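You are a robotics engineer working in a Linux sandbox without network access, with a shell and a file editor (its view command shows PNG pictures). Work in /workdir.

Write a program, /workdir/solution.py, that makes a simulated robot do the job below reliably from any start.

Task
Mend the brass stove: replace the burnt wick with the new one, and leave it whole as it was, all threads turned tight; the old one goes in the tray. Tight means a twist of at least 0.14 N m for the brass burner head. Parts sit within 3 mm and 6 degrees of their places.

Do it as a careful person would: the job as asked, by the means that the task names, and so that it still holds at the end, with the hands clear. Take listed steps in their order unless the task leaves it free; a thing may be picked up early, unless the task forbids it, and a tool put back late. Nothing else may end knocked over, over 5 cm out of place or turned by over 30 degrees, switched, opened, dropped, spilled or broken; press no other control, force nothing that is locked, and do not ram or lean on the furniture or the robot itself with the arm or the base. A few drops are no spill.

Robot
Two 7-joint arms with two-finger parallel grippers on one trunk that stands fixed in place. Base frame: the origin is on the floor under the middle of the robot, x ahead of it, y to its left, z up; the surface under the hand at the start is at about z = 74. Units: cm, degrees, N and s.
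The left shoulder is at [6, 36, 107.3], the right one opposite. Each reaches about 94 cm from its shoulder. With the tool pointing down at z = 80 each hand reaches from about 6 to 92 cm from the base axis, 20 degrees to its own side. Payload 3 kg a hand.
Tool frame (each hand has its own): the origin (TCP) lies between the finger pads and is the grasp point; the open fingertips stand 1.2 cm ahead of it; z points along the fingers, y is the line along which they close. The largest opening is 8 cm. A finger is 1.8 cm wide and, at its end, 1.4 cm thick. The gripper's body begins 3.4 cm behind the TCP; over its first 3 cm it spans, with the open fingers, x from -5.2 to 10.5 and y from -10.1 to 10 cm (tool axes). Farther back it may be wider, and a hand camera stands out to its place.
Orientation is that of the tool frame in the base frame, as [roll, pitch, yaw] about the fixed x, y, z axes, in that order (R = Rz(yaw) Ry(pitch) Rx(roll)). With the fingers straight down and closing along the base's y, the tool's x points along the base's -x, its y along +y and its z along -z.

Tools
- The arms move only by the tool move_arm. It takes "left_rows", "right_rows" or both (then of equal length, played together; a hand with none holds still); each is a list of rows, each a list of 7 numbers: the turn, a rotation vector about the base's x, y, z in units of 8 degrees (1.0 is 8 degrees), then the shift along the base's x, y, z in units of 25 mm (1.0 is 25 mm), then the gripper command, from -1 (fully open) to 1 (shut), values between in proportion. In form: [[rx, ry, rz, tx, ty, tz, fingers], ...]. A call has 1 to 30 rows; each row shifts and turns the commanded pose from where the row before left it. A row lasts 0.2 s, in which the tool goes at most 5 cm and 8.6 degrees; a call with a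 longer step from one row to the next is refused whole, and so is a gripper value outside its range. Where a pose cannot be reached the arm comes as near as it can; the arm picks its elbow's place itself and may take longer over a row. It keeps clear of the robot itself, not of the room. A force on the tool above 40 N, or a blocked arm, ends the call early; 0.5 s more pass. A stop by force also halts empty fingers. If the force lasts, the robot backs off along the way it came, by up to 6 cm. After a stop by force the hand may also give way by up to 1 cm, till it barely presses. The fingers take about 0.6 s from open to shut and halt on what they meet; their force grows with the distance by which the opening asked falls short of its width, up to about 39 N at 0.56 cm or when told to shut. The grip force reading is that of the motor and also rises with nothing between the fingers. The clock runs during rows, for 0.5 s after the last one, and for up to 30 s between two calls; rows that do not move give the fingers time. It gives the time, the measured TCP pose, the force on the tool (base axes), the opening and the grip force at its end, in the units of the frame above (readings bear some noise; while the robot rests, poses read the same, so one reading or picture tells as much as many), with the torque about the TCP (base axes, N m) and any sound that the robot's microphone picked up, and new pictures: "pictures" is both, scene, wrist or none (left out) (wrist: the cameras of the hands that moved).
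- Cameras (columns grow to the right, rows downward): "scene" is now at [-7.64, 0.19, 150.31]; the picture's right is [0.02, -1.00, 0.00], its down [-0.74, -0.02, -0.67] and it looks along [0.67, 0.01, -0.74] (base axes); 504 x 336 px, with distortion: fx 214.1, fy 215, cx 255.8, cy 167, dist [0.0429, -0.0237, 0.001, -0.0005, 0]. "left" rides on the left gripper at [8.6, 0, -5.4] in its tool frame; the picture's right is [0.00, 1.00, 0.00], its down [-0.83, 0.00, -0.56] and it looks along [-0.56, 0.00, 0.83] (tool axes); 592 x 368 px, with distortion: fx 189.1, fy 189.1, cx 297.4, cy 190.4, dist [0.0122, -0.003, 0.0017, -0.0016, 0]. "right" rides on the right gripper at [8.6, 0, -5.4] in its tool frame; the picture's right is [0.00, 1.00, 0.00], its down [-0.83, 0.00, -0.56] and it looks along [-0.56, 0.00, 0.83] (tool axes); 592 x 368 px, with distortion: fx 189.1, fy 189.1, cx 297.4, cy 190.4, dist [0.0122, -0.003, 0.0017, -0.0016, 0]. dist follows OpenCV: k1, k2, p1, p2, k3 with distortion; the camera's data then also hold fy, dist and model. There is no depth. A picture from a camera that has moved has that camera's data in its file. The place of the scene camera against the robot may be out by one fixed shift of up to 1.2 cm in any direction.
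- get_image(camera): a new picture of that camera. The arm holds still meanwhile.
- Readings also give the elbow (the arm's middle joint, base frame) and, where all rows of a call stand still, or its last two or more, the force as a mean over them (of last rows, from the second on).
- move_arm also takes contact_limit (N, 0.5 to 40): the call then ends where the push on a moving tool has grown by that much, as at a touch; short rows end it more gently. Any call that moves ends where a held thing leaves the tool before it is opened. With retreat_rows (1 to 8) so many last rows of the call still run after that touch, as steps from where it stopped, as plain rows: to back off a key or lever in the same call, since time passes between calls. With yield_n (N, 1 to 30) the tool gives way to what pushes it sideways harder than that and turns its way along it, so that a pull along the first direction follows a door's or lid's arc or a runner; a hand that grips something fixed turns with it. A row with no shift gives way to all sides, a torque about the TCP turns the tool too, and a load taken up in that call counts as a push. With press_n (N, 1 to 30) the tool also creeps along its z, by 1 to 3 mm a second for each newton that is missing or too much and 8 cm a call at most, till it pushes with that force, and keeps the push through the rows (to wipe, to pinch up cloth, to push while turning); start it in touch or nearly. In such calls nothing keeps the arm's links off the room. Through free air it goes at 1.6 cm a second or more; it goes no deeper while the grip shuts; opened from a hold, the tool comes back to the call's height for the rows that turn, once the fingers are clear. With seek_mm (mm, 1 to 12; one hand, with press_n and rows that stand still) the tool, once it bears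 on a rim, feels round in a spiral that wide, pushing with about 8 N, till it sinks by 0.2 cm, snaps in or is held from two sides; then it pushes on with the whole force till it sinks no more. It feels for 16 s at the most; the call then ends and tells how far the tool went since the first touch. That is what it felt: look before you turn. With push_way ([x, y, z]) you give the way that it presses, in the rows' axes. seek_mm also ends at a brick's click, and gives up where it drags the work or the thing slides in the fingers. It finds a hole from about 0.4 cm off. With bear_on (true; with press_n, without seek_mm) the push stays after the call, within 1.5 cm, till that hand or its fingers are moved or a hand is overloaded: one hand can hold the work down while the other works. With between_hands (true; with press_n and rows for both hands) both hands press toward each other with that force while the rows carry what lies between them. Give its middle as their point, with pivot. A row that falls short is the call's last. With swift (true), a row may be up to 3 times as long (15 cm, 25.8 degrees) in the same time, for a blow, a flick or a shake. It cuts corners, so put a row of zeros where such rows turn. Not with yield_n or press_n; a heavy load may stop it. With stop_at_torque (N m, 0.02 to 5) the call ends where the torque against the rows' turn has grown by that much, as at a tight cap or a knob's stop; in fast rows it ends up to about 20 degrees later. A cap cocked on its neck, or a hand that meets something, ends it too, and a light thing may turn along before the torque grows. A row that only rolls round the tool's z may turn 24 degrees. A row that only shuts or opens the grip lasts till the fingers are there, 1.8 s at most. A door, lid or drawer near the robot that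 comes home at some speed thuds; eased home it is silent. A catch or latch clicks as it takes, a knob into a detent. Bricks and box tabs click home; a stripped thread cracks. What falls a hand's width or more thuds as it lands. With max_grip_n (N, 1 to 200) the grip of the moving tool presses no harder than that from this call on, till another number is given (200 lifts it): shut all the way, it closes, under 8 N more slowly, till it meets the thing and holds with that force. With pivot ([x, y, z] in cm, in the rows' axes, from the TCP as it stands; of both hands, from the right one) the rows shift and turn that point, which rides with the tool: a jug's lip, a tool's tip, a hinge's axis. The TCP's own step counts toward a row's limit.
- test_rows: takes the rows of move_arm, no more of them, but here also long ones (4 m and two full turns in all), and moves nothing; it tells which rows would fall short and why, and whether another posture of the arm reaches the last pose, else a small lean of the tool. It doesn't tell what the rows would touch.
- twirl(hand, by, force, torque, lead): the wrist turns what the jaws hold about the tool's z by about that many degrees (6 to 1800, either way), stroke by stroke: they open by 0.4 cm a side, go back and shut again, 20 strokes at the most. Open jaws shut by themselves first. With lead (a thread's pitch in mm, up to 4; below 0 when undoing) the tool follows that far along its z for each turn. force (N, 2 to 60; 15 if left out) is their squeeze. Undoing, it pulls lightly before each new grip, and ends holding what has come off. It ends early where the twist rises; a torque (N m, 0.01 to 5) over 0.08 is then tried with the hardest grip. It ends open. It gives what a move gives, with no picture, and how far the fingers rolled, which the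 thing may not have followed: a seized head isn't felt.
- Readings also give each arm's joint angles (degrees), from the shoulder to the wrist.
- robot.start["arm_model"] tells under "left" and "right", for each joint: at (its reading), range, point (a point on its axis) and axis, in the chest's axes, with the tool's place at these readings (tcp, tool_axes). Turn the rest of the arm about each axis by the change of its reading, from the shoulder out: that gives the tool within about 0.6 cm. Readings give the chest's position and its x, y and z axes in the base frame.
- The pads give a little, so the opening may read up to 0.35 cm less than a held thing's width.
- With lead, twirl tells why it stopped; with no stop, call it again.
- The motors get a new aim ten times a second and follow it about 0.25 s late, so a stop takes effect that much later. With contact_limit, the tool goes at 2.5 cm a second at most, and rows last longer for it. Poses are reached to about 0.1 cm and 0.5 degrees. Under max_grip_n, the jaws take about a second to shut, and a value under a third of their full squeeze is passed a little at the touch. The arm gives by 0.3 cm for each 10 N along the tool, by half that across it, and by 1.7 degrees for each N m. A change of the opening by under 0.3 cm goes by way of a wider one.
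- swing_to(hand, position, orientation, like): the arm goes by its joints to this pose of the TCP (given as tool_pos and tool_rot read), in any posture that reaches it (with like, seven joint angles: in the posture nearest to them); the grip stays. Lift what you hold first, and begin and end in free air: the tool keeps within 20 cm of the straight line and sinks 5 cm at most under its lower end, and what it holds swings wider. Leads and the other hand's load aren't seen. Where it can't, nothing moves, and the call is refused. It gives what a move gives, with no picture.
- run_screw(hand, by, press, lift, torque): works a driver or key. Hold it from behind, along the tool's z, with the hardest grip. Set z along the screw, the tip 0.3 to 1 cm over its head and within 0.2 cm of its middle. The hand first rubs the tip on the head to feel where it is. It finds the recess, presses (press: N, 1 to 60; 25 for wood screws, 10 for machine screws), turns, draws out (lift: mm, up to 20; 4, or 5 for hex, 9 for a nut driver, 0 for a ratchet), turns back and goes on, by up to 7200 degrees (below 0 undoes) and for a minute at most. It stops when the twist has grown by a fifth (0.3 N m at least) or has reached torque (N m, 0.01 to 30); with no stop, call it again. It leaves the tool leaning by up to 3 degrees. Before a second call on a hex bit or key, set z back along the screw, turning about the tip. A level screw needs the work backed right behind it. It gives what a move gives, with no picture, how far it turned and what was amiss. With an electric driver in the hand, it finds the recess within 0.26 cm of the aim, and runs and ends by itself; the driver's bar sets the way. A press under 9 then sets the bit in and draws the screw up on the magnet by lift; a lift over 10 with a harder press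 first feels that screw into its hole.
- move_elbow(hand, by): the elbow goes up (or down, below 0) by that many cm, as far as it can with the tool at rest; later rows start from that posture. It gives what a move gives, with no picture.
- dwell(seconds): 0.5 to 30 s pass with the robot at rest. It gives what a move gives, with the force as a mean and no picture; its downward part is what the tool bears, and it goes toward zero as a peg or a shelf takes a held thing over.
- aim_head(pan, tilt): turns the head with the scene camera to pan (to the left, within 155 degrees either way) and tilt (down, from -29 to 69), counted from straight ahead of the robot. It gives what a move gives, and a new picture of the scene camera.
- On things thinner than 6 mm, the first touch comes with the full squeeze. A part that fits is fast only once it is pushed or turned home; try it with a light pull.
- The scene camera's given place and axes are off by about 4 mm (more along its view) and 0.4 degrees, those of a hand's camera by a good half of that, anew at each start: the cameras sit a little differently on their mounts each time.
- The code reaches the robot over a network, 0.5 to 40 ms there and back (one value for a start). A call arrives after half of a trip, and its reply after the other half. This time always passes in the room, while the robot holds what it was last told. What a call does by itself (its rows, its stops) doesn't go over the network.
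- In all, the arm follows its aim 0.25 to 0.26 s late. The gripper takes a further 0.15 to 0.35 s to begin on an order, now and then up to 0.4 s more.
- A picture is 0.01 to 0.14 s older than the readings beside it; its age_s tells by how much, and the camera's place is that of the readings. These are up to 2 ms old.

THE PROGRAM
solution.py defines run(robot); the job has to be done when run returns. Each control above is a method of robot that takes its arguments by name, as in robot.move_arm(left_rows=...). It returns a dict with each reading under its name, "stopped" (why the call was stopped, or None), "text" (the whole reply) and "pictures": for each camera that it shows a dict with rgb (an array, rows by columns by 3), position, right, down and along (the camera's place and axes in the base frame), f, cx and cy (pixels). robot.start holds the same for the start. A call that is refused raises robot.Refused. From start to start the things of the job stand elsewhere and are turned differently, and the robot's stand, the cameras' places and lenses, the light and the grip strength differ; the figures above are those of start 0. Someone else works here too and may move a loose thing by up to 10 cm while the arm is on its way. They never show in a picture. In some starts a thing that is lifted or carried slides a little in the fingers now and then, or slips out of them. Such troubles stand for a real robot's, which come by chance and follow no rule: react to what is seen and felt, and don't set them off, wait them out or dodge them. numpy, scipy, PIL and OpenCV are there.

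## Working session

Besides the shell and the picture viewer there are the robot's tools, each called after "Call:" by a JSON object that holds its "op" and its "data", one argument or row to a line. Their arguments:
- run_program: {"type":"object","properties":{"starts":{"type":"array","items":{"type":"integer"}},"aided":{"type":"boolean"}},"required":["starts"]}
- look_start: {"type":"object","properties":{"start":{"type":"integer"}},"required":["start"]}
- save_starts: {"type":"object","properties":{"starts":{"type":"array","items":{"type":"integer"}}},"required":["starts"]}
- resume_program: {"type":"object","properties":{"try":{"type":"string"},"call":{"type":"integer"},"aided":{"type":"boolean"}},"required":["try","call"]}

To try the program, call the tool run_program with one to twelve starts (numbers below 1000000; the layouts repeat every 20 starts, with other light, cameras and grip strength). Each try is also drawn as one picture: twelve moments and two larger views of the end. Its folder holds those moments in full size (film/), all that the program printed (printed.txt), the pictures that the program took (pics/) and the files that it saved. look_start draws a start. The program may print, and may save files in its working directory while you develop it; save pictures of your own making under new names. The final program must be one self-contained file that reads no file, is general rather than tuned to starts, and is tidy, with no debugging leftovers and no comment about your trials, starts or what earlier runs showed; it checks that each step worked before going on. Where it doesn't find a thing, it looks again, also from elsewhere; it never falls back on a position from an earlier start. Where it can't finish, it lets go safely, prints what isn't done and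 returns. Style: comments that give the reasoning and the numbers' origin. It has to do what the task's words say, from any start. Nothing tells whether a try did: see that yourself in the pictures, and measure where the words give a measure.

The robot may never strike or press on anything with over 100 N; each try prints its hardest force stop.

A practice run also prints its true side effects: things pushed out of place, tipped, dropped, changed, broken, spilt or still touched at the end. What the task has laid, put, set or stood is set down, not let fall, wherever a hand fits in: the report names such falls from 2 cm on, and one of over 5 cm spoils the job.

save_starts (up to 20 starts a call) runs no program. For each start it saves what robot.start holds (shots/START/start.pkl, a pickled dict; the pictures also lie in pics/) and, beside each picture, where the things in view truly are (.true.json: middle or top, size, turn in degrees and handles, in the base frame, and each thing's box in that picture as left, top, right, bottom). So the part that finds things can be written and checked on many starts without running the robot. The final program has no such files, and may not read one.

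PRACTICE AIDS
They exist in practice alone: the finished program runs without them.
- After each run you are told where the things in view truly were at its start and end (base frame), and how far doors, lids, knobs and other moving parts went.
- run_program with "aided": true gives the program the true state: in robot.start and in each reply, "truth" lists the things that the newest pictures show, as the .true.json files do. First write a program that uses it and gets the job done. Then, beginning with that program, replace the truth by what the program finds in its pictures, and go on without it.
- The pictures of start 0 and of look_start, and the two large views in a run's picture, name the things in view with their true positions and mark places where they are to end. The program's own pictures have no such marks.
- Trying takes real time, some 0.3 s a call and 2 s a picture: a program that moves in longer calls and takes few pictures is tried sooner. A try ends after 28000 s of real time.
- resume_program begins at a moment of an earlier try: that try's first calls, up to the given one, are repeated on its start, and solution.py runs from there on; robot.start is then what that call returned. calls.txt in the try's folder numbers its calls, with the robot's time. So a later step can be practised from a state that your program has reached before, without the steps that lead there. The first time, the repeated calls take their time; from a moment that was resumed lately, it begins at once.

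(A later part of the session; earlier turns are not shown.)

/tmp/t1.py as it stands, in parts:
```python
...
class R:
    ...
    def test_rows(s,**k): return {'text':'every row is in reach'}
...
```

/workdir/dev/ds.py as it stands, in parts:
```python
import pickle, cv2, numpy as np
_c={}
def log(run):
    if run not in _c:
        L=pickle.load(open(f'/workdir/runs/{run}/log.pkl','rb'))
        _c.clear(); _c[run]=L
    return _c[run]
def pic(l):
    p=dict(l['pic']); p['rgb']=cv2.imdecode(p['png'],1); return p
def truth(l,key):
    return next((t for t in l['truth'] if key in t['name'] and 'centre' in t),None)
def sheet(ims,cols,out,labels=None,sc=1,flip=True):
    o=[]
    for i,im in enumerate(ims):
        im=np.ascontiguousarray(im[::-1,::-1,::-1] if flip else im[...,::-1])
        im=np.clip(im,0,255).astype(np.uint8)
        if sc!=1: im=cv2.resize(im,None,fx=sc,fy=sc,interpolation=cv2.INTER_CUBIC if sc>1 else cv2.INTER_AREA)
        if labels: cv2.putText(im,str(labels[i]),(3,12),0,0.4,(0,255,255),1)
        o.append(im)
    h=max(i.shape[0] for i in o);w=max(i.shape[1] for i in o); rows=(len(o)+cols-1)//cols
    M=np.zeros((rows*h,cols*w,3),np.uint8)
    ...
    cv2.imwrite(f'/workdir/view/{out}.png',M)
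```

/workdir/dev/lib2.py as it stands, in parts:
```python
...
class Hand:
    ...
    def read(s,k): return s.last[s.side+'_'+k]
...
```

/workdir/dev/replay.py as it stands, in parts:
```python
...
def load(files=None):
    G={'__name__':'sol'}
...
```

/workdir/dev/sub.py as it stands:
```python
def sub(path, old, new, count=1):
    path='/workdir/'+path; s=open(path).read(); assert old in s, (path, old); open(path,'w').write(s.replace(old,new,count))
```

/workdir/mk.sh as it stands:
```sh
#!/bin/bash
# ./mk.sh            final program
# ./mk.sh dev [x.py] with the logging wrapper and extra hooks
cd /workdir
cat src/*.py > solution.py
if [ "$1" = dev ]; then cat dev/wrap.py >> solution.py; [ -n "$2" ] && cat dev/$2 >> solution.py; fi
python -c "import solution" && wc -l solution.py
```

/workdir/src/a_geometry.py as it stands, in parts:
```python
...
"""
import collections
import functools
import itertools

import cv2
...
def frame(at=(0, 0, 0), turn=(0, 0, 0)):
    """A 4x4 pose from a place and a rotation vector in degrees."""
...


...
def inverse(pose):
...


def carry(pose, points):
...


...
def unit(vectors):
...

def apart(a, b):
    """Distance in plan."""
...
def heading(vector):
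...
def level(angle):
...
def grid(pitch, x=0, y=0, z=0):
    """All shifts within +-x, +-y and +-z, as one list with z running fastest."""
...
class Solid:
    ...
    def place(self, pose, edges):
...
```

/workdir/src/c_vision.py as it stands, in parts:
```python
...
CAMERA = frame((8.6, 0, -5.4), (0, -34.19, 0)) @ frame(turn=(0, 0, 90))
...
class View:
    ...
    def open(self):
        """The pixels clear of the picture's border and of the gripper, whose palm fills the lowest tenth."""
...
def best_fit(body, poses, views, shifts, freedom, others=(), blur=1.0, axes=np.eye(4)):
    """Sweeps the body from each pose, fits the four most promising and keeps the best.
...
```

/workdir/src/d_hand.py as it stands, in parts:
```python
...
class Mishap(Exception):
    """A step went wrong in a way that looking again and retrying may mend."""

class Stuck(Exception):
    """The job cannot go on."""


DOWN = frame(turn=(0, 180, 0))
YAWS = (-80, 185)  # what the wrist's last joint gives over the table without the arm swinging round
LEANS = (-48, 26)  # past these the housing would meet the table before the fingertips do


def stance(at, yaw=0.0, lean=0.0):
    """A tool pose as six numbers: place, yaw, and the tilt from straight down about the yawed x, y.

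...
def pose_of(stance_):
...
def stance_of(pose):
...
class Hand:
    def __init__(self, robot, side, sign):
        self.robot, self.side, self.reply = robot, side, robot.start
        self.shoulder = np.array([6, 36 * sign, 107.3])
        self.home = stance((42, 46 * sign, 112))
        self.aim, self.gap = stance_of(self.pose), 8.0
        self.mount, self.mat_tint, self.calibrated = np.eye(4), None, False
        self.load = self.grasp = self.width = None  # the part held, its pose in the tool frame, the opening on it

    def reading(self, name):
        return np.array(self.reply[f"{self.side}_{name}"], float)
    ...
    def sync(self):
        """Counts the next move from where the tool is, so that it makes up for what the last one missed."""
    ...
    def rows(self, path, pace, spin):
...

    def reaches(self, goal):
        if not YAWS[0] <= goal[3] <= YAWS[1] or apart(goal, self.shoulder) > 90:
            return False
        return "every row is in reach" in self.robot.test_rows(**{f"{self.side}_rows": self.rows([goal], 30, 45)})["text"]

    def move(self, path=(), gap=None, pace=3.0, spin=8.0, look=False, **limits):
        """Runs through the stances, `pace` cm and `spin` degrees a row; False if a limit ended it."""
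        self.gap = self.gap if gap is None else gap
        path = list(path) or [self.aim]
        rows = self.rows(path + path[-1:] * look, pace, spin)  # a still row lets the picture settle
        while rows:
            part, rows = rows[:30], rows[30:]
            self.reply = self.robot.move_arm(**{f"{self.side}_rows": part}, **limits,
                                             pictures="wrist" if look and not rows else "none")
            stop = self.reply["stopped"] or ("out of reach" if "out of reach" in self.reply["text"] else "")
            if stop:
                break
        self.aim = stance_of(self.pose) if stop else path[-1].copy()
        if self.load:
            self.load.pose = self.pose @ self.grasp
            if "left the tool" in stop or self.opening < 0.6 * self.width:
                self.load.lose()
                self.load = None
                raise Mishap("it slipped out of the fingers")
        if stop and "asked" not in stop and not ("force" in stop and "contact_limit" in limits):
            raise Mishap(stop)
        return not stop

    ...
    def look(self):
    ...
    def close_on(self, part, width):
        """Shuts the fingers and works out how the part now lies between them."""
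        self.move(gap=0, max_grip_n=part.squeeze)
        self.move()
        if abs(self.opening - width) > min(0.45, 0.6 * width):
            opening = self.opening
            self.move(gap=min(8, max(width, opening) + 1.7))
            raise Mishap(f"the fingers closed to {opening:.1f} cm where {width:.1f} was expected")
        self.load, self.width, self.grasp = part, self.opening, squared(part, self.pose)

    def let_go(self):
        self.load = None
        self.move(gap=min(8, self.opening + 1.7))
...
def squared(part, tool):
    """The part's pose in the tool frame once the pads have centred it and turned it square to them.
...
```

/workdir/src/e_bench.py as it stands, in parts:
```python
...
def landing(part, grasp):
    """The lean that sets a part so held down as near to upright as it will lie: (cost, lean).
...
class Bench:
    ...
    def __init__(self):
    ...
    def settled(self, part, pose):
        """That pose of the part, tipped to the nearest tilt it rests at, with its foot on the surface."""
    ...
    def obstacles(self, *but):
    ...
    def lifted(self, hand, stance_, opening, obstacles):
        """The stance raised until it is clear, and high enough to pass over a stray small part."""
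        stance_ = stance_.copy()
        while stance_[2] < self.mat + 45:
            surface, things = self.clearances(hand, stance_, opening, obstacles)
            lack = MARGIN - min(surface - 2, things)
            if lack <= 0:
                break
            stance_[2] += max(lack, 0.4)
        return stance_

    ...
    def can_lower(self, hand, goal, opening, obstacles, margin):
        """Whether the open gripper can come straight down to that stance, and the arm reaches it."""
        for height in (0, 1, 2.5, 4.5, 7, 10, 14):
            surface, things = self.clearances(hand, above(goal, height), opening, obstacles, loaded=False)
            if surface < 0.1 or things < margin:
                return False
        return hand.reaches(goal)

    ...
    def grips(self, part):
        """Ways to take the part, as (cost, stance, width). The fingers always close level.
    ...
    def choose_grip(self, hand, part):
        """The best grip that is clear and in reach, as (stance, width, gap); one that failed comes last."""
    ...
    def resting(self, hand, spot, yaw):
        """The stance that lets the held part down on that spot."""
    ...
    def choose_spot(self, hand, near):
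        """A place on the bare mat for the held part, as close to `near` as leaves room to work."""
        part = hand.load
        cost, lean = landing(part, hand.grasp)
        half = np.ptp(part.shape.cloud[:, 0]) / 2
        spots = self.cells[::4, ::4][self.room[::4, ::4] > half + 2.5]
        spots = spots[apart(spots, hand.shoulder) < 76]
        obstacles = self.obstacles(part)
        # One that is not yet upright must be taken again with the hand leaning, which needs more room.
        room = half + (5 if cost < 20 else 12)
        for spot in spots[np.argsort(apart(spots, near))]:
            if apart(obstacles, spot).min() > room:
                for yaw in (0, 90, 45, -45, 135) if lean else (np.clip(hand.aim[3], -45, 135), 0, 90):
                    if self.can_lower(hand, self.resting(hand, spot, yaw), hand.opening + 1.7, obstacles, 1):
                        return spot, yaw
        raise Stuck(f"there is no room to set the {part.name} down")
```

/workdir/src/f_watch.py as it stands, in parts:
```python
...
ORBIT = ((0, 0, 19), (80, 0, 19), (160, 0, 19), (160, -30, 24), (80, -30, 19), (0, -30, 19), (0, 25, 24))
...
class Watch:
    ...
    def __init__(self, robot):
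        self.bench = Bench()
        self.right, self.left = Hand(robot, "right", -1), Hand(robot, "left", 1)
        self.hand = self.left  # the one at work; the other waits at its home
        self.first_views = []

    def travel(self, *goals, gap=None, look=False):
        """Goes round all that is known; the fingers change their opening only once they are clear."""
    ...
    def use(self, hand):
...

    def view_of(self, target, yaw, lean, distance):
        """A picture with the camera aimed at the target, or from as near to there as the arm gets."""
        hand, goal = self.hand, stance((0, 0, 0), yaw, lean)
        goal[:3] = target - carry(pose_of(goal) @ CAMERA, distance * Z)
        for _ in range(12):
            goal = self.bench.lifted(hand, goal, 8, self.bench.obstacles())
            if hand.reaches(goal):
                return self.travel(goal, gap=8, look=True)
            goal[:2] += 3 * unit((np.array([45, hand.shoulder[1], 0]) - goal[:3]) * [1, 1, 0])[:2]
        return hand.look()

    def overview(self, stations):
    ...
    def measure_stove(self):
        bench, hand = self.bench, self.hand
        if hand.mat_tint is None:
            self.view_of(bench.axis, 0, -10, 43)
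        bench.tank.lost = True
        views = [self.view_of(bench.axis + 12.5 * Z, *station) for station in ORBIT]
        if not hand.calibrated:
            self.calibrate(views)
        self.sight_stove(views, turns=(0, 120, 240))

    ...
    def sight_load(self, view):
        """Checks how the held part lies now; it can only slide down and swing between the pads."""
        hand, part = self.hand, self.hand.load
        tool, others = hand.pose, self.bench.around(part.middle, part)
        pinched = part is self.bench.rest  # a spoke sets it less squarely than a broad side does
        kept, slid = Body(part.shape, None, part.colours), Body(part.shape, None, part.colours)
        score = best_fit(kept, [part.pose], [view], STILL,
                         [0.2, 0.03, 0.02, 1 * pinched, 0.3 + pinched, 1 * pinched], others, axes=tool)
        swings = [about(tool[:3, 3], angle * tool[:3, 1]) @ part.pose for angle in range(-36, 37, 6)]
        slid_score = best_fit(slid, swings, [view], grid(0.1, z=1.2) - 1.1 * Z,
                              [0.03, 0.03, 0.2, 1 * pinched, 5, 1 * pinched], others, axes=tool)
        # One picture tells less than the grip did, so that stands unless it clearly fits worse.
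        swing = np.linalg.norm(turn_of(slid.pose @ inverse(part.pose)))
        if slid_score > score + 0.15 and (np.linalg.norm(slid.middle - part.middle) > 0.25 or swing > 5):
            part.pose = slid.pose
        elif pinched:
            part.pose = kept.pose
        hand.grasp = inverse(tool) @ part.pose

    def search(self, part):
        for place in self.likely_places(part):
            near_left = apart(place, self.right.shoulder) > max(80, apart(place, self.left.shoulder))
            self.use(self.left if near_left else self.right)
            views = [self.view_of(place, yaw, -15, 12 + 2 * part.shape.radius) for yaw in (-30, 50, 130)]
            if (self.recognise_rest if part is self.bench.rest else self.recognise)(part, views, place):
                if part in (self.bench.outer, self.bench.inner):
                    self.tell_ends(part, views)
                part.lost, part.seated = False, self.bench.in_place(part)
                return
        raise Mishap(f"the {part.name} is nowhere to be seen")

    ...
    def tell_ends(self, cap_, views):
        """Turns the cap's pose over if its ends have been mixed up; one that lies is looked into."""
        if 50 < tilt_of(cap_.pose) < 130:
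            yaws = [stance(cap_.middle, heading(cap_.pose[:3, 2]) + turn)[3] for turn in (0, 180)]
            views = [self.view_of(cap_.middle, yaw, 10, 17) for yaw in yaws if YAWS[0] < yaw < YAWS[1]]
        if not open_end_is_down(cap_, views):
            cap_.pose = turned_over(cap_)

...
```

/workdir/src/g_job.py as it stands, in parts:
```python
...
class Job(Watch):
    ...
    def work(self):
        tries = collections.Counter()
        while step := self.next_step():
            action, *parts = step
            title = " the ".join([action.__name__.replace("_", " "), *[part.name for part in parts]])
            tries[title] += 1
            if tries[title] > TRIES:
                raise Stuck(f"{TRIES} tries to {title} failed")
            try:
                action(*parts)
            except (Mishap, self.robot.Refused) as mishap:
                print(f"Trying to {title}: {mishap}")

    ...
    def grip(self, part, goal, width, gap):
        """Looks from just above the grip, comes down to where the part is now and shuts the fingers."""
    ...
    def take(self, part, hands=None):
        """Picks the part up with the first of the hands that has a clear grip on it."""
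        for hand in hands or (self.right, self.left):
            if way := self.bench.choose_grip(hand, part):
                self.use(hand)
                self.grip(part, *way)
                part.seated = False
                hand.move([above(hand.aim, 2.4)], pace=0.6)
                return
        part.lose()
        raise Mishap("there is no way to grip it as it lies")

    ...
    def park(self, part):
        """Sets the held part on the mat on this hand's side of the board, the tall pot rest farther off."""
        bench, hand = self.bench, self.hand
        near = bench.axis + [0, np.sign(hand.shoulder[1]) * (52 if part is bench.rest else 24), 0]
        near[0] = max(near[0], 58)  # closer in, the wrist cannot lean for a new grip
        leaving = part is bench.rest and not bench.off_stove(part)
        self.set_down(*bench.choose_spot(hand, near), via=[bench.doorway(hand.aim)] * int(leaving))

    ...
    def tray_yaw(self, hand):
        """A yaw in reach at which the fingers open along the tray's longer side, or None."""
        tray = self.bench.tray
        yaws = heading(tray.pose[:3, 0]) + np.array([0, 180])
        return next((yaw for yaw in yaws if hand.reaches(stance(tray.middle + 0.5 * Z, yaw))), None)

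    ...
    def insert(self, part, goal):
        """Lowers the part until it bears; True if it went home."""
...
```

```bash
cd /workdir && cat src/c_vision.py
```

```text
# ---------------------------------------------------------------- pictures

# A hand camera in its tool frame, as the robot's description gives it, and how far off that may be.
CAMERA = frame((8.6, 0, -5.4), (0, -34.19, 0)) @ frame(turn=(0, 0, 90))
MOUNT_PLAY = [0.3, 0.3, 0.3, 0.4, 0.4, 0.4]


def sample(image, pixels):
    """The image's values at any array of pixels."""
    flat = np.float32(pixels).reshape(-1, 2)
    padded = np.resize(flat, (len(flat) // 1000 + 1, 1000, 2)) if len(flat) else np.zeros((1, 1, 2), "f")
    values = cv2.remap(image, padded, None, cv2.INTER_LINEAR).reshape(-1, *image.shape[2:])
    return values[:len(flat)].reshape(pixels.shape[:-1] + image.shape[2:])


class View:
    """One picture of a hand's camera. Its place comes from the tool's, which is read more exactly."""

    def __init__(self, picture, hand):
        self.hand, self.tool = hand, hand.pose
        self.fingers = Body(gripper(round(hand.opening, 1), False), self.tool)
        self.focal = np.array([picture["f"], picture["fy"]])
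        self.centre = np.array([picture["cx"], picture["cy"]])
        self.lens = np.array(picture["dist"], float)
        self.rgb = cv2.GaussianBlur(np.float32(picture["rgb"]), (0, 0), 0.6)
        self.size = np.array(self.rgb.shape[1::-1])
        self.edge_maps = {}

    def tint(self):
        red, green, blue = np.log(self.rgb + 4).transpose(2, 0, 1)
        return np.dstack([red - green, green - blue, green])

    @property
    def pose(self):
        return self.tool @ CAMERA @ self.hand.mount

    @property
    def eye(self):
        return self.pose[:3, 3]

    def project(self, points):
        local = carry(inverse(self.pose), points)
        depth = np.maximum(local[..., 2], 1e-3)
        x, y = np.clip(local[..., 0] / depth, -2.5, 2.5), np.clip(local[..., 1] / depth, -2.5, 2.5)
        k1, k2, p1, p2, k3 = self.lens
        r = x * x + y * y
        gain = 1 + r * (k1 + r * (k2 + r * k3))
        bent = np.stack([x * gain + 2 * p1 * x * y + p2 * (r + 2 * x * x),
                         y * gain + 2 * p2 * x * y + p1 * (r + 2 * y * y)], -1)
        return np.where((r < 4)[..., None], bent * self.focal + self.centre, -999.0)

    def hidden(self, points, bodies):
        """Marches from each point to the camera, by steps as long as the clear distance."""
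        way = self.eye - points
        length = np.linalg.norm(way, axis=1)
        way /= length[:, None]
        hit = np.zeros(len(points), bool)
        for body in bodies:
            gone = np.full(len(points), 0.05)
            for _ in range(40):
                live = np.flatnonzero(~hit & (gone < length))
                if not len(live):
                    break
                clear = body.distance(points[live] + way[live] * gone[live, None])
                hit[live] = clear < 0.01 * gone[live]
                gone[live] += np.maximum(clear, 0.04 + 0.025 * gone[live])
        return hit

    def coloured(self, colours):
        bounds = np.array([COLOURS[colour] for colour in colours]) + self.hand.mat_tint[:, None]
        return np.float32(np.any([cv2.inRange(self.tint, *bound.T) for bound in bounds], 0))

    def edges(self, colours, blur):
        """Per pixel: the direction of any edge, and the way out of the given colours at their border.

        The first is a doubled angle, so that contrast of either sign counts. It saturates at a
        step of about a twentieth of the brightness, well above the grain.
        """
        def slopes(image):
            return [cv2.Sobel(image, -1, *order, scale=1 / 8) for order in ((1, 0), (0, 1))]

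        if (colours, blur) not in self.edge_maps:
            gx, gy = slopes(self.rgb)
            xx, yy, xy = (gx * gx).sum(2), (gy * gy).sum(2), (gx * gy).sum(2)
            total = xx + yy + 3 * (1.5 + 0.02 * self.rgb.mean(2)) ** 2
            outside = -2 * self.coloured(colours) if colours else 0 * total
            maps = np.dstack([(xx - yy) / total, 2 * xy / total, *slopes(outside)])
            self.edge_maps[colours, blur] = cv2.GaussianBlur(maps, (0, 0), blur)
        return self.edge_maps[colours, blur]

    def covered(self, bodies):
        """The pixels that these bodies fill, each solid taken as convex, and two more all round."""
        mask = np.zeros(self.size[::-1], np.float32)
        for body in bodies:
            for solid in body.shape.solids:
                pixels = self.project(carry(body.pose, solid.edges[:, 0]))
                pixels = pixels[pixels[:, 0] > -999]
                if len(pixels):
                    cv2.fillConvexPoly(mask, cv2.convexHull(np.int32(np.round(pixels))), 1)
        return cv2.dilate(mask, np.ones((5, 5)))

    def open(self):
        """The pixels clear of the picture's border and of the gripper, whose palm fills the lowest tenth."""
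        mask = np.zeros(self.size[::-1], np.float32)
        mask[4:int(0.9 * self.size[1]), 4:-4] = 1
        return mask * (1 - self.covered([self.fingers]))


def votes(views, points, colours, known=(), blur=0.0):
    """For each point: in how many views it has one of the colours, and how many show it at all.

    `blur` (cm) takes the share of the colour round the point instead.
    """
    hits, seen = np.zeros((2, len(points)))
    for view in views:
        free = view.open * (1 - view.covered(known))
        both = np.dstack([free * view.coloured(colours), free])
        if blur:
            spread = blur * view.focal[0] / np.linalg.norm(points.mean(0) - view.eye)
            both = cv2.GaussianBlur(both, (0, 0), spread)
        values = sample(both, view.project(points))
        hits += values[:, 0]
        seen += values[:, 1]
    return hits, seen


def blobs(views, points, part, known=()):
    """The share of the part's colour round each point, less that in a wider ring.

    So a patch of the part's size scores 0.2 to 0.6, and the edge of a large area of that colour little.
    """
    shares = []
    for reach in (1, 2.7):
        hits, seen = votes(views, points, part.colours, known, reach * min(1.5, 0.55 * part.shape.radius))
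        shares.append(hits / (seen + 0.5))
    return shares[0] - 1.2 * shares[1]


def peaks(points, scores, least, count, spacing):
    """The best-scoring points, no two nearer than `spacing`."""
    scores, found = scores.copy(), []
    while len(found) < count and scores.max() > least:
        found.append(points[scores.argmax()])
        scores[apart(points, found[-1]) < spacing] = 0
    return found


# ---------------------------------------------------------------- fitting shapes to pictures

class Outline:
    """The contours and sharp edges of a body that one view can see."""

    def __init__(self, view, body, others=()):
        self.view = view
        edges = body.shape.edges
        sight = carry(inverse(body.pose), view.eye) - edges[:, 0]
        a, b = (np.sum(edges[:, face] * sight, 1) > 0 for face in (2, 3))
        index = np.flatnonzero(((a != b) | (a & body.shape.sharp)) & body.shape.exposed)
        index = index[sample(view.open, view.project(carry(body.pose, edges[index, 0]))) > 0.9]
        lifted = carry(body.pose, edges[index, 0] + 0.04 * unit(edges[index, 2] + edges[index, 3]))
        index = index[~view.hidden(lifted, [body, *others])]
        self.points, self.tangents, self.contour = edges[index, 0], edges[index, 1], (a != b)[index]
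        # Tangents run so that the picture's normals point away from the body.
        outward = np.sum(np.cross(sight[index], self.tangents) * (edges[index, 2] + edges[index, 3]), 1)
        self.tangents = self.tangents * np.where(outward > 0, 1, -1)[:, None]

    def pixels(self, pose):
        return self.view.project(carry(pose, self.points))

    def normals(self, pose):
        along = self.view.project(carry(pose, self.points + 0.01 * self.tangents)) - self.pixels(pose)
        return unit(along[:, ::-1] * [1, -1])

    def agreement(self, pose, shifts, colours, blur):
        """For each shift of the body, the summed match between its edges and the picture's."""
        nx, ny = self.normals(pose).T
        wanted = np.c_[nx * nx - ny * ny, 2 * nx * ny, nx * self.contour, ny * self.contour]
        pixels = self.view.project(carry(pose, self.points) + shifts[:, None])
        return np.sum(sample(self.view.edges(colours, blur), pixels) * wanted, (1, 2))

    def measure(self, pose, spread):
        """Finds the likeliest picture edge across each point: (place, normal, weight)."""
        pixels, normals = self.pixels(pose), self.normals(pose)
        across = np.arange(-2.5 * spread - 1.5, 2.5 * spread + 1.6, 0.5)
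        lines = pixels[:, None] + across[:, None] * normals[:, None]
        sideways = (normals[:, ::-1] * [1, -1])[:, None]
        colours = sum(sample(self.view.rgb, lines + k * sideways) for k in (-1, 0, 1)) / 3
        slope = np.linalg.norm(colours[:, 2:] - colours[:, :-2], axis=2)
        left, peak, right = slope[:, :-2], slope[:, 1:-1], slope[:, 2:]
        offset = across[2:-2] + 0.25 * (right - left) / np.maximum(2 * peak - left - right, 1e-6)
        strength = peak ** 2 / (peak ** 2 + (4 + 0.08 * colours[:, 2:-2].mean(2)) ** 2)
        weight = np.where((peak >= left) & (peak > right), strength * np.exp(-0.5 * (offset / spread) ** 2), 0)
        best = np.arange(len(pixels)), weight.argmax(1)
        found = pixels + normals * np.where(weight[best] > 0, offset[best], 0)[:, None]
        return found, normals, weight[best] * np.where(self.contour, 1, 0.4)


def solve(misses, priors, values):
    """One Gauss-Newton step on weighted misses (pixels), each value tied loosely to zero."""
    now = misses(values)
    slopes = np.stack([(misses(values + 0.01 * step) - now) / 0.01 for step in np.eye(len(values))], 1)
    tie = 1 / np.square(priors)
    return values - np.linalg.solve(slopes.T @ slopes + np.diag(tie), slopes.T @ now + tie * values)


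def fit(body, views, freedom, others=(), axes=np.eye(4), with_mount=False):
    """Moves the body until its outline lies on the pictures' edges; returns the share that does.

    `freedom` tells how far it may shift (cm) and turn (degrees) along the given axes.
    `with_mount` also fits how the camera sits on the hand.
    """
    freedom = np.r_[freedom, MOUNT_PLAY if with_mount else np.zeros(6)]
    free = np.flatnonzero(freedom)
    pivot = axes.copy()
    pivot[:3, 3] = body.middle
    hand = views[0].hand
    start, mount = inverse(pivot) @ body.pose, hand.mount

    def apply(values):
        change = np.zeros(12)
        change[free] = values
        body.pose = pivot @ frame(change[:3], change[3:6]) @ start
        hand.mount = mount @ frame(change[6:9], change[9:])

    def misses(values):
        apply(values)
        return np.concatenate([np.sqrt(weight) * np.sum((outline.pixels(body.pose) - found) * normals, 1)
                               for outline, (found, normals, weight) in zip(outlines, measured)])

    values = np.zeros(len(free))
    for round_, spread in enumerate((3, 3, 2, 2, 1.4, 1, 1, 0.8)):  # pixels searched, coarse to fine
        if round_ in (0, 5):
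            outlines = [o for o in (Outline(view, body, others) for view in views) if len(o.points)]
        if not outlines:
            return 0.0
        measured = [outline.measure(body.pose, spread) for outline in outlines]
        values = solve(misses, freedom[free], values)
        apply(values)
    weights = np.concatenate([weight[o.contour] for o, (_, _, weight) in zip(outlines, measured)])
    return weights.sum() / max(len(weights), 20)


def sweep(body, views, shifts=np.zeros((1, 3)), others=(), blur=1.0):
    """Moves the body by the shift that matches the pictures best; returns the mean match there."""
    outlines = [Outline(view, body, others) for view in views]
    match = sum(outline.agreement(body.pose, shifts, body.colours, blur) for outline in outlines)
    body.pose = frame(shifts[match.argmax()]) @ body.pose
    return match.max() / max(20, sum(len(outline.points) for outline in outlines))


def best_fit(body, poses, views, shifts, freedom, others=(), blur=1.0, axes=np.eye(4)):
    """Sweeps the body from each pose, fits the four most promising and keeps the best.

    Returns its match plus the share of its outline on edges: about 1 or more for the real thing.
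    """
    trials = [Body(body.shape, pose, body.colours) for pose in poses]
    matches = [sweep(trial, views, shifts, others, blur) for trial in trials]
    trials = [trials[index] for index in np.argsort(matches)[::-1][:4]]
    scores = [fit(trial, views, freedom, others, axes) + sweep(trial, views, others=others) for trial in trials]
    body.pose = trials[np.argmax(scores)].pose
    return max(scores)
```

```bash
cd /workdir && cat > /tmp/v1.py <<'E'
import pickle,re,collections
for run in ('017_start8','017_start9'):
    L=pickle.load(open(f'/workdir/runs/{run}/log.pkl','rb')); k=0
    for i,(n,kw,r) in enumerate(L):
        if n=='move_arm' and not isinstance(r,str) and 'out of reach' in r['text']:
            k+=1
            if k in (1,2,5): print(run,i,len(next(v for a,v in kw.items() if 'rows' in a)),r['stopped'],'|',r['text'][:700].replace('\n',' / '),'\n')
    print(collections.Counter(re.sub(r'[-\d.]+','#',r['text'])[:150] for n,kw,r in L if n=='test_rows' and not isinstance(r,str)).most_common(8))
E
python /tmp/v1.py; cat dev/env2.py | head -30
```

```text
017_start8 45 15 None | time: 97.4 / left_tool_pos: [41.89, 45.95, 111.89] / left_tool_rot: [-180.0, 0.0, 180.0] / left_wrist_force: [0.3, -0.7, 0.1] / left_torque: [0.01, 0.02, 0.0] / left_opening: 8.01 / left_finger_force: 0.1 / left_joint angles: [1.2, -34.4, -14.3, 143.5, -8.5, 70.2, -7.8] / left_elbow: [-5.2, 38.55, 137.84] / right_tool_pos: [80.31, -16.28, 104.76] / right_tool_rot: [-179.8, -14.8, -90.2] / right_wrist_force: [-0.5, -0.4, 1.8] / right_torque: [0.02, 0.03, -0.02] / right_opening: 8.0 / right_finger_force: 0.1 / right_joint angles: [15.4, 62.7, 13.9, 23.8, -26.4, 99.1, -70.5] / right_elbow: [36.03, -25.91, 114.75] / right hand out of reach, approached as far as the arm can: row 7 (row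 7: the arm is stretched; short by 0.6 cm and 

017_start8 65 15 None | time: 126.4 / left_tool_pos: [41.89, 45.95, 111.89] / left_tool_rot: [-180.0, 0.0, 180.0] / left_wrist_force: [0.5, 0.0, 0.3] / left_torque: [-0.02, 0.01, -0.02] / left_opening: 8.01 / left_finger_force: 0.0 / left_joint angles: [1.2, -34.4, -14.3, 143.5, -8.5, 70.2, -7.8] / left_elbow: [-5.2, 38.55, 137.84] / right_tool_pos: [82.26, -14.62, 104.34] / right_tool_rot: [-179.8, -15.5, -68.4] / right_wrist_force: [-1.3, 0.3, 0.1] / right_torque: [-0.03, -0.01, 0.0] / right_opening: 8.0 / right_finger_force: 0.1 / right_joint angles: [19.7, 61.0, -0.2, 28.2, -15.3, 90.0, -92.2] / right_elbow: [35.77, -25.46, 115.56] / right hand out of reach, approached as far as the arm can: row 10 (row 10: the arm is stretched; short by 0.6 cm 

017_start8 125 15 None | time: 209.7 / left_tool_pos: [41.88, 45.94, 111.9] / left_tool_rot: [-180.0, 0.0, 180.0] / left_wrist_force: [-1.1, 0.4, 0.0] / left_torque: [-0.01, -0.01, -0.01] / left_opening: 8.01 / left_finger_force: 0.1 / left_joint angles: [1.1, -34.4, -14.2, 143.5, -8.5, 70.2, -7.8] / left_elbow: [-4.97, 38.43, 137.87] / right_tool_pos: [81.92, -14.97, 104.52] / right_tool_rot: [-179.9, -15.0, -71.9] / right_wrist_force: [-0.2, 0.0, -0.5] / right_torque: [0.01, -0.01, 0.01] / right_opening: 8.0 / right_finger_force: 0.0 / right_joint angles: [25.1, 62.5, -20.7, 26.7, 3.3, 91.5, -92.7] / right_elbow: [35.61, -25.04, 115.0] / right hand out of reach, approached as far as the arm can: row 10 (row 10: the arm is stretched; short by 1.0 c 

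[('every row is in reach', 120), ('right hand would fall short: row # (row #: the arm is stretched; short by # cm and # degrees; no clear posture reaches the last pose from here; it doe', 25), ('right hand would fall short: row #, # (row #: the arm is stretched; short by # cm and # degrees; no clear posture reaches the last pose from here)', 21), ('right hand would fall short: row #, # (row #: the arm is stretched; short by # cm and # degrees; no clear posture reaches the last pose from here; it ', 21), ('right hand would fall short: row # (row #: the arm is stretched; short by # cm and # degrees; no clear posture reaches the last pose from here)', 17), ('left hand would fall short: row #, # (row #: joint # at its end (# is at the shoulder); short by # cm and # degrees; another posture of the arm reache', 15), ('left hand would fall short: row # (row #: joint # at its end (# is at the shoulder); short by # cm and # degrees; another posture of the arm reaches t', 8), ('right hand would fall short: row #, # (row #: joint # at its end (# is at the shoulder); short by # cm and # degrees; no clear posture reaches the las', 4)]
017_start9 56 22 None | time: 102.2 / left_tool_pos: [42.09, 45.96, 111.97] / left_tool_rot: [180.0, 0.0, 180.0] / left_wrist_force: [0.2, 0.5, 1.0] / left_torque: [0.0, -0.03, 0.02] / left_opening: 7.99 / left_finger_force: 0.1 / left_joint angles: [-2.6, -33.5, -11.0, 143.2, -6.4, 70.0, -9.6] / left_elbow: [-4.67, 36.83, 138.08] / right_tool_pos: [84.81, -18.4, 104.48] / right_tool_rot: [-180.0, -14.8, -53.6] / right_wrist_force: [0.0, 0.8, 0.4] / right_torque: [-0.03, -0.04, 0.03] / right_opening: 2.2 / right_finger_force: 0.0 / right_joint angles: [10.4, 63.3, 21.1, 26.1, -32.9, 87.8, -106.9] / right_elbow: [36.55, -27.24, 114.45] / right hand out of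 reach, approached as far as the arm can: row 2 (row 2: the arm is stretched; short by 0.5 cm an 

017_start9 193 17 None | time: 351.2 / left_tool_pos: [51.37, 23.02, 102.56] / left_tool_rot: [180.0, -29.5, -21.8] / left_wrist_force: [0.4, 0.1, 0.3] / left_torque: [0.01, -0.02, -0.01] / left_opening: 7.99 / left_finger_force: 0.1 / left_joint angles: [118.0, 72.1, -108.1, 149.3, 91.2, 67.5, 118.9] / left_elbow: [-0.83, 6.62, 119.51] / left hand out of reach, approached as far as the arm can: row 15 (row 15: joint 7 at its end (1 is at the shoulder); short by 0.7 cm and 2.0 degrees) / right_tool_pos: [42.15, -45.95, 111.88] / right_tool_rot: [179.8, 0.0, -180.0] / right_wrist_force: [-0.8, -0.2, 0.0] / right_torque: [-0.01, 0.02, -0.01] / right_opening: 6.08 / right_finger_force: 0.1 / right_joint angles: [-6.6, -33.0, -7.6, 143.3, -4.3, 69.6,  

017_start9 686 17 None | time: 533.5 / left_tool_pos: [51.33, 23.08, 102.56] / left_tool_rot: [179.6, -29.4, -21.5] / left_wrist_force: [0.7, 0.3, -0.6] / left_torque: [0.01, -0.01, -0.02] / left_opening: 7.99 / left_finger_force: 0.0 / left_joint angles: [117.6, 72.9, -108.2, 149.4, 91.6, 68.7, 118.9] / left_elbow: [-0.73, 6.11, 119.09] / left hand out of reach, approached as far as the arm can: row 15 (row 15: joint 7 at its end (1 is at the shoulder); short by 0.5 cm and 2.0 degrees) / right_tool_pos: [42.18, -46.47, 112.08] / right_tool_rot: [-180.0, 0.2, 179.9] / right_wrist_force: [-0.8, -0.3, -0.1] / right_torque: [0.01, 0.04, 0.02] / right_opening: 7.95 / right_finger_force: 0.1 / right_joint angles: [42.4, -50.4, -45.9, 140.6, -34.1, 81.1 

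[('left hand would fall short: row #, # (row #: the arm would meet the other arm; short by # cm and # degrees; no clear posture reaches the last pose fro', 1182), ('left hand would fall short: row # (row #: the arm would meet the other arm; short by # cm and # degrees; no clear posture reaches the last pose from h', 821), ('every row is in reach', 111), ('left hand would fall short: row # (row #: joint # at its end (# is at the shoulder); short by # cm and # degrees; another posture of the arm reaches t', 74), ('left hand would fall short: row # (row #: joint # at its end (# is at the shoulder); short by # cm and # degrees; no clear posture reaches the last po', 70), ('left hand would fall short: row #, # (row #: joint #, # at its end (# is at the shoulder); short by # cm and # degrees; no clear posture reaches the l', 43), ('right hand would fall short: row # (row #: the arm is stretched; short by # cm and # degrees; no clear posture reaches the last pose from here)', 35), ('left hand would fall short: row # (row #: joint #, # at its end (# is at the shoulder); short by # cm and # degrees; no clear posture reaches the last', 32)]
import sys,time,glob; sys.path.insert(0,'/workdir/dev')
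from ds import *
for f in sorted(glob.glob('/workdir/src/*.py')): exec(compile(open(f).read(),f,'exec'))
np.set_printoptions(precision=2, suppress=True, linewidth=200)
def six(T): return np.r_[T[:3,3],turn_of(T)]
class FakeHand:
    def __init__(s,mount=np.eye(4)): s.mount=mount; s.mat_tint=None
    def view(s,l):
        s.pose=frame(l['pos']); s.pose[:3,:3]=l['rot']; s.opening=float(l['opening']); return View(pic(l),s)
def draw(view,bodies,box=None,sc=4,others=()):
    P=[]
    for b in bodies:
        o=Outline(view,b,[x for x in list(bodies)+list(others) if x is not b]); P.append((o.pixels(b.pose),o.contour))
    al=np.concatenate([p for p,_ in P])
    if box is None:
        if not len(al): return np.zeros((10,10,3))
        lo=np.maximum(al.min(0)-8,0).astype(int); hi=np.minimum(al.max(0)+8,view.size).astype(int); box=(*lo,*hi)
    x0,y0,x1,y1=box
    if sc>20: sc=sc/max(x1-x0,y1-y0)
    im=cv2.resize(np.uint8(255*(view.rgb[y0:y1,x0:x1]/255)**0.7),None,fx=sc,fy=sc,interpolation=cv2.INTER_CUBIC)
    for p,c in P:
        for q,k in zip(p,c): cv2.circle(im,tuple(np.int32(((q-[x0,y0]+0.5)*sc-0.5)*16)),16,(0,255,0) if k else (255,0,255),-1,cv2.LINE_AA,4)
    return im
def true_stove(l):
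    t=truth(l,'tank'); a=t['yaw']+90
    return frame(np.r_[(np.array(t['centre'])+0.83*level(a))[:2],75.2],(0,0,a))
```

```bash
cd /workdir && cat > /tmp/v2.py <<'E'
exec(open('/workdir/dev/env2.py').read())
import pickle
def pose(r,s):
    p=frame(r[s+'_tool_pos']); p[:3,:3]=Rotation.from_euler('xyz',r[s+'_tool_rot'],degrees=True).as_matrix(); return p
def wd(p,sh):
    w=carry(p,-20.7*Z)-sh; a=w@p[:3,2]; return np.hypot(np.linalg.norm(w-a*p[:3,2])-8.8,a)
for k in (5,6,7,8,9,10,11,12):
    L=pickle.load(open(f'/workdir/runs/017_start{k}/log.pkl','rb'))
    if k==5: print([j['range'] for j in L[0][2]['arm_model']['left']['joints']] if 'joints' in L[0][2]['arm_model']['left'] else L[0][2]['arm_model']['left']); print([j['range'] for j in L[0][2]['arm_model']['right']['joints']])
    J=np.array([r['right_joint angles'] for n,kw,r in L if n=='move_arm' and not isinstance(r,str)])
    print(k,J.min(0),J.max(0))
    print('   stretched',[ (round(wd(pose(r,'right'),np.array([6,-36,107.3])),1),r['right_joint angles'][3]) for n,kw,r in L if n=='move_arm' and not isinstance(r,str) and r['right_joint angles'][3]<45][:8])
L=pickle.load(open(f'/workdir/runs/017_start9/log.pkl','rb'))
for i,(n,kw,r) in enumerate(L[:200]):
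    if n=='move_arm' and 'left_rows' in kw: print(i,stance_of(pose(r,'left')),np.array(r['left_joint angles']))
E
python /tmp/v2.py
```

```text
{'at': [38.23, -26.42, 9.11, 134.55, 4.26, 71.63, 45.08], 'range': [[-164.0, 164.0], [-99.0, 99.0], [-164.0, 164.0], [6.0, 174.0], [-164.0, 164.0], [-33.0, 179.0], [-209.0, 119.0]], 'point': [[6.0, 36.0, 0.0], [6.0, 36.0, 0.0], [-5.05, 44.7, 28.3], [-0.12, 39.16, 31.92], [27.01, 11.1, 27.63], [27.01, 11.1, 27.63], [33.23, 4.87, 16.93]], 'axis': [[0.0, 0.0, -1.0], [0.6188, 0.7855, 0.0], [0.3496, -0.2754, -0.8955], [0.7224, 0.6878, 0.0705], [-0.6704, 0.6718, 0.3151], [0.7079, 0.7063, 0.0], [0.0, 0.0, 1.0]], 'slides': [False, False, False, False, False, False, False], 'tcp': [33.23, 4.87, 6.93], 'tool_axes': [[-1.0, -0.0003, 0.0], [-0.0003, 1.0, 0.0], [0.0, 0.0, -1.0]]}Traceback (most recent call last):
  File "/tmp/v2.py", line 9, in <module>
    if k==5: print([j['range'] for j in L[0][2]['arm_model']['left']['joints']] if 'joints' in L[0][2]['arm_model']['left'] else L[0][2]['arm_model']['left']); print([j['range'] for j in L[0][2]['arm_model']['right']['joints']])
                                                                                                                                                                                           ~~~~~~~~~~~~~~~~~~~~~~~~~~~~~^^^^^^^^^^
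KeyError: 'joints'
```

```bash
cd /workdir && sed -i '/if k==5/d' /tmp/v2.py && python /tmp/v2.py
```

```text
5 [ -32.   -33.7  -16.5   44.6  -50.    18.9 -153.4] [ 41.   59.   45.  142.9  13.5 109.1  89.1]
   stretched [(np.float64(71.1), 44.6)]
6 [ -21.6  -35.8  -38.6   51.2  -45.7  -15.4 -137.1] [ 50.   71.7  50.  143.   53.9 102.3 106.9]
   stretched []
7 [ -13.6  -35.7  -25.7   73.   -55.6    5.3 -132.7] [ 62.2  60.2  57.4 156.2  13.7  92.8 119.4]
   stretched []
8 [ -16.4  -66.1 -141.3   23.8  -94.     8.5 -171.9] [163.6  65.6  28.2 160.   56.6 106.5 119.4]
   stretched [(np.float64(71.9), 23.8), (np.float64(71.9), 28.2), (np.float64(71.9), 30.0), (np.float64(71.9), 25.5), (np.float64(72.0), 26.7), (np.float64(71.9), 27.4), (np.float64(71.9), 25.6), (np.float64(71.9), 26.3)]
9 [ -15.4  -55.6 -145.4   24.2  -53.6   24.  -137. ] [122.4  64.4  42.3 144.1  57.  104.5 100.5]
   stretched [(np.float64(71.9), 24.2), (np.float64(71.9), 26.1), (np.float64(70.9), 44.4)]
10 [ -24.4  -33.4  -14.7   50.5  -45.7   18.4 -143.1] [ 44.6  67.2  47.2 142.8  11.2 101.4  99.7]
   stretched []
11 [ -36.6  -34.7  -24.7   84.2  -49.3   11.1 -149.7] [ 51.4  57.1  64.1 156.2  15.6  88.4 107. ]
   stretched []
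12 [ -54.8  -35.3    3.8   75.2  -68.    18.2 -136.5] [ 31.3  58.5  61.3 155.6  19.6  95.1 101.2]
   stretched []
1 [ 42.15  45.98 111.98   0.     0.    -0.  ] [ -2.6 -33.4 -11.1 143.1  -6.4  69.9  -9.6]
165 [ 55.61  -1.74 107.5    0.1    0.    10.  ] [19.9 18.9 18.2 92.3  0.3 77.7 37.6]
167 [63.68 -1.7  98.11  0.2  -0.2   0.1 ] [21.2 30.2 14.5 90.4 -8.1 60.4 38. ]
169 [65.4  -3.84 98.1  79.9  -0.    0.3 ] [ 32.8  34.4   1.2  82.3  -0.5  63.1 114. ]
182 [65.41 -3.83 98.11 79.9  -0.    0.3 ] [ 32.8  34.4   1.2  82.3  -0.5  63.1 114. ]
193 [ 51.37  23.02 102.56 158.2    0.    29.5 ] [ 118.    72.1 -108.1  149.3   91.2   67.5  118.9]
194 [ 42.01  46.   111.99  -0.3    0.    -0.1 ] [ 119.    42.7 -142.7  142.1   25.2   75.5  -38.7]
```

```bash
cd /workdir && cat > /tmp/e1.py <<'E'
import sys; sys.path.insert(0,'/workdir/dev')
from sub import sub
D,E,F,G=['/workdir/src/'+n for n in ('d_hand.py','e_bench.py','f_watch.py','g_job.py')]
sub(D,'''class Stuck(Exception):''','''class OutOfReach(Mishap):
    """The arm fell short on its way."""


class Stuck(Exception):''')
sub(D,'''YAWS = (-80, 185)  # what the wrist's last joint gives over the table without the arm swinging round
LEANS = (-48, 26)  # past these the housing would meet the table before the fingertips do
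''','''LEANS = (-48, 26)  # past these the housing would meet the table before the fingertips do
# From the arm's model: the wrist lies 20.7 behind the TCP and 8.8 off the tool's axis, and at
# most 71.9 from the shoulder; one centimetre is kept in hand.
RIGHT_SHOULDER, WRIST_BACK, WRIST_ASIDE, ARM = np.array([6, -36, 107.3]), 20.7, 8.8, 71
''')
sub(D,'''    def __init__(self, robot, side, sign):
        self.robot, self.side, self.reply = robot, side, robot.start
        self.shoulder = np.array([6, 36 * sign, 107.3])
        self.home = stance((42, 46 * sign, 112))
''','''    def __init__(self, robot, side):
        self.robot, self.side, self.reply = robot, side, robot.start
        self.mirror = 1 if side == "right" else -1  # the left arm is the right one's mirror image
        self.shoulder = RIGHT_SHOULDER * [1, self.mirror, 1]
        self.home = stance((42, -46 * self.mirror, 112))
        self.first_joints = self.reading("joint angles")
''')
sub(D,'''  # the part held, its pose in the tool frame, the opening on it
''','''  # the part held, its pose in the tool frame, the opening on it
        self.lifted_along = Z  # the way down in the tool frame when it was picked up
''')
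sub(D,'''    def reaches(self, goal):
        if not YAWS[0] <= goal[3] <= YAWS[1] or apart(goal, self.shoulder) > 90:
            return False
        return "every row is in reach" in self.robot.test_rows(**{f"{self.side}_rows": self.rows([goal], 30, 45)})["text"]
''','''    def yaws(self, place):
        """The yaws that the last joint's range (-209 to 119) gives there, with 9 degrees to spare."""
        ends = heading(place[:3] - self.shoulder) + self.mirror * np.array([-110, 200])
        return np.clip(sorted(ends), -120, 200)  # well clear of where `stance` wraps round

    def overstretch(self, stance_):
        tool = pose_of(stance_)
        x, y, z = carry(inverse(tool), self.shoulder)
        return np.hypot(np.hypot(x, y) - WRIST_ASIDE, z + WRIST_BACK) - ARM

    def drawn_in(self, stance_):
        """The stance, moved towards the shoulder as far as the arm's length demands."""
        return stance_ + [*1.1 * max(0, self.overstretch(stance_)) * level(heading(self.shoulder - stance_[:3])), 0, 0, 0]

    def may_reach(self, goal):
        low, high = self.yaws(goal)
        return low <= goal[3] <= high and self.overstretch(goal) < 0.2

    def reaches(self, goal):
        if not self.may_reach(goal):
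            return False
        path = [*map(self.drawn_in, np.linspace(self.aim, goal, 8)[1:-1]), goal]
        return "every row is in reach" in self.robot.test_rows(**{f"{self.side}_rows": self.rows(path, 30, 45)})["text"]

    def swing_home(self):
        """From home, brings the joints back to the posture nearest to their first one."""
        self.reply = self.robot.swing_to(hand=self.side, position=self.home[:3].tolist(), orientation=[180, 0, 180],
                                         like=self.first_joints.tolist())
        self.sync()
''')
sub(D,'''            raise Mishap(stop)
''','''            raise (OutOfReach if "reach" in stop else Mishap)(stop)
''')
sub(D,'''squared(part, self.pose)

''','''squared(part, self.pose)
        self.lifted_along = -self.pose[2, :3]

''')
sub(E,'''        stance_ = stance_.copy()
        while stance_[2] < self.mat + 45:
            surface''','''        while stance_[2] < self.mat + 45:
            stance_ = hand.drawn_in(stance_)
            surface''')
sub(E,'''"""The stance raised until it is clear, and high enough to pass over a stray small part."""''','''"""The stance raised until it is clear, also of any stray small part, and kept within reach."""''')
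sub(E,'''        """Whether the open gripper can come straight down to that stance, and the arm reaches it."""
''','''        """Whether the open gripper can come straight down to that stance, and the arm reaches it."""
        if not hand.may_reach(goal):
            return False
''')
sub(E,'''        spots = spots[apart(spots, hand.shoulder) < 76]
''','''        spots = spots[np.maximum(apart(spots, hand.shoulder), apart(spots, RIGHT_SHOULDER)) < 76]
''')
sub(E,'''                for yaw in (0, 90, 45, -45, 135) if lean else (np.clip(hand.aim[3], -45, 135), 0, 90):
                    if self.can_lower(hand, self.resting(hand, spot, yaw), hand.opening + 1.7, obstacles, 1):
                        return spot, yaw
        raise Stuck(f"there is no room to set the {part.name} down")
''','''                for yaw in (np.clip(hand.aim[3], -45, 135), 0, 90, 45, -45, 135, 180):
                    goal = self.resting(hand, spot, yaw)
                    if (self.can_lower(hand, goal, hand.opening + 1.7, obstacles, 1)
                            and (cost < 20 or self.can_right(hand, goal, obstacles))):
                        return spot, yaw
        raise Stuck(f"there is no room to set the {part.name} down")

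    def can_right(self, hand, goal, obstacles):
        """Whether the held part, let go there, can be taken again in a way that rights it further."""
        part = copy.copy(hand.load)
        part.pose = self.settled(part, pose_of(goal) @ hand.grasp)
        now = landing(part, hand.grasp)[0]
        return any(landing(part, squared(part, pose_of(grip)))[0] < now - 25
                   and self.can_lower(hand, grip, width + 1.7, obstacles, 0.6) for _, grip, width in self.grips(part))
''')
sub(E,"        cost, lean = landing(part, hand.grasp)\n","        cost = landing(part, hand.grasp)[0]\n")
sub('/workdir/src/a_geometry.py',"import collections\n","import collections\nimport contextlib\nimport copy\n")
sub(F,'Hand(robot, "right", -1), Hand(robot, "left", 1)','Hand(robot, "right"), Hand(robot, "left")')
sub(F,'''    def view_of(self, target, yaw, lean, distance):
        """A picture with the camera aimed at the target, or from as near to there as the arm gets."""
        hand, goal = self.hand, stance((0, 0, 0), yaw, lean)
        goal[:3] = target - carry(pose_of(goal) @ CAMERA, distance * Z)
        for _ in range(12):
            goal = self.bench.lifted(hand, goal, 8, self.bench.obstacles())
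            if hand.reaches(goal):
                return self.travel(goal, gap=8, look=True)
            goal[:2] += 3 * unit((np.array([45, hand.shoulder[1], 0]) - goal[:3]) * [1, 1, 0])[:2]
        return hand.look()
''','''    def unwind(self):
        """An arm that has gone round at the shoulder (joints 1 and 3) soon meets a joint's end."""
        if not self.hand.load and np.abs(self.hand.reading("joint angles")[[0, 2]]).max() > 95:
            with contextlib.suppress(OutOfReach):
                self.travel(self.hand.home)
            self.hand.swing_home()

    def view_of(self, target, yaw, lean, distance):
        """A picture with the camera aimed at the target, or from as near to there as the arm gets."""
        hand = self.hand
        goal = stance((0, 0, 0), np.clip(yaw, *hand.yaws(target) + [10, -10]), lean)
        goal[:3] = target - carry(pose_of(goal) @ CAMERA, distance * Z)
        self.unwind()
        with contextlib.suppress(OutOfReach):
            for _ in range(12):
                goal = self.bench.lifted(hand, goal, 8, self.bench.obstacles())
                if hand.reaches(goal):
                    return self.travel(goal, gap=8, look=True)
                goal[:3] += 3 * level(heading([56, -20 * hand.mirror] - goal[:2]))  # to where all is easy
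        return hand.look()
''')
sub(F,"views = [self.view_of(bench.axis + 12.5 * Z, *station) for station in ORBIT]","views = [self.view_of(bench.axis + 12.5 * Z, yaw * hand.mirror, *rest) for yaw, *rest in ORBIT]")
sub(F,"views = [self.view_of(place, yaw, -15, 12 + 2 * part.shape.radius) for yaw in (-30, 50, 130)]","views = [self.view_of(place, yaw * self.hand.mirror, -15, 12 + 2 * part.shape.radius) for yaw in (-30, 50, 130)]")
sub(F,'''            views = [self.view_of(cap_.middle, yaw, 10, 17) for yaw in yaws if YAWS[0] < yaw < YAWS[1]]''','''            views = [self.view_of(cap_.middle, yaw, 10, 17) for yaw in yaws]''')
sub(F,'''"""Checks how the held part lies now; it can only slide down and swing between the pads."""''','''"""Checks how the held part lies now; between the pads it can only swing, and slide by its weight."""''')
sub(F,'''        slid_score = best_fit(slid, swings, [view], grid(0.1, z=1.2) - 1.1 * Z,
                              [0.03, 0.03, 0.2, 1 * pinched, 5, 1 * pinched], others, axes=tool)''','''        downs = unit(np.linspace(-Z, tool[:3, :3] @ hand.lifted_along, 7))  # the hand may have leaned over since
        slides = (np.arange(0, 2.4, 0.1)[:, None, None] * downs).reshape(-1, 3)
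        slid_score = best_fit(slid, swings, [view], slides, [0.03, 0.03, 0.2, 1 * pinched, 5, 1 * pinched],
                              others, axes=tool)''')
sub(G,'''            if way := self.bench.choose_grip(hand, part):
                self.use(hand)
                self.grip(part, *way)''','''            if not any(hand.may_reach(goal) for _, goal, _ in self.bench.grips(part)):
                continue
            self.use(hand)
            if way := self.bench.choose_grip(hand, part):
                self.grip(part, *way)''')
sub(G,'''        yaws = heading(tray.pose[:3, 0]) + np.array([0, 180])
        return next((yaw for yaw in yaws if hand.reaches(stance(tray.middle + 0.5 * Z, yaw))), None)''','''        yaws = heading(tray.pose[:3, 0]) + np.array([0, 180])
        return next((yaw for yaw in yaws if hand.may_reach(stance(tray.middle + 0.5 * Z, yaw))), None)''')
sub(G,"near = bench.axis + [0, np.sign(hand.shoulder[1]) * (52 if part is bench.rest else 24), 0]","near = bench.axis - [0, hand.mirror * (52 if part is bench.rest else 24), 0]")
sub(G,'''            try:
                action(*parts)
''','''            try:
                self.unwind()
                action(*parts)
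''')
E
python /tmp/e1.py && grep -n YAWS src/*.py; ./mk.sh dev
```

```text
1676 solution.pyTraceback (most recent call last):
  File "/tmp/e1.py", line 4, in <module>
    sub(D,'''class Stuck(Exception):''','''class OutOfReach(Mishap):
    ~~~^^^^^^^^^^^^^^^^^^^^^^^^^^^^^^^^^^^^^^^^^^^^^^^^^^^^^^^^^^^^^
        """The arm fell short on its way."""
        ^^^^^^^^^^^^^^^^^^^^^^^^^^^^^^^^^^^^
    
    
    
    
    class Stuck(Exception):''')
    ^^^^^^^^^^^^^^^^^^^^^^^^^^^
  File "/workdir/dev/sub.py", line 2, in sub
    path='/workdir/'+path; s=open(path).read(); assert old in s, (path, old); open(path,'w').write(s.replace(old,new,count))
                             ~~~~^^^^^^
FileNotFoundError: [Errno 2] No such file or directory: '/workdir//workdir/src/d_hand.py'
```

```bash
cd /workdir && sed -i "s#'/workdir/src/#'src/#" /tmp/e1.py && python /tmp/e1.py && grep -n YAWS src/*.py; ./mk.sh dev
```

```text
1740 solution.py
```

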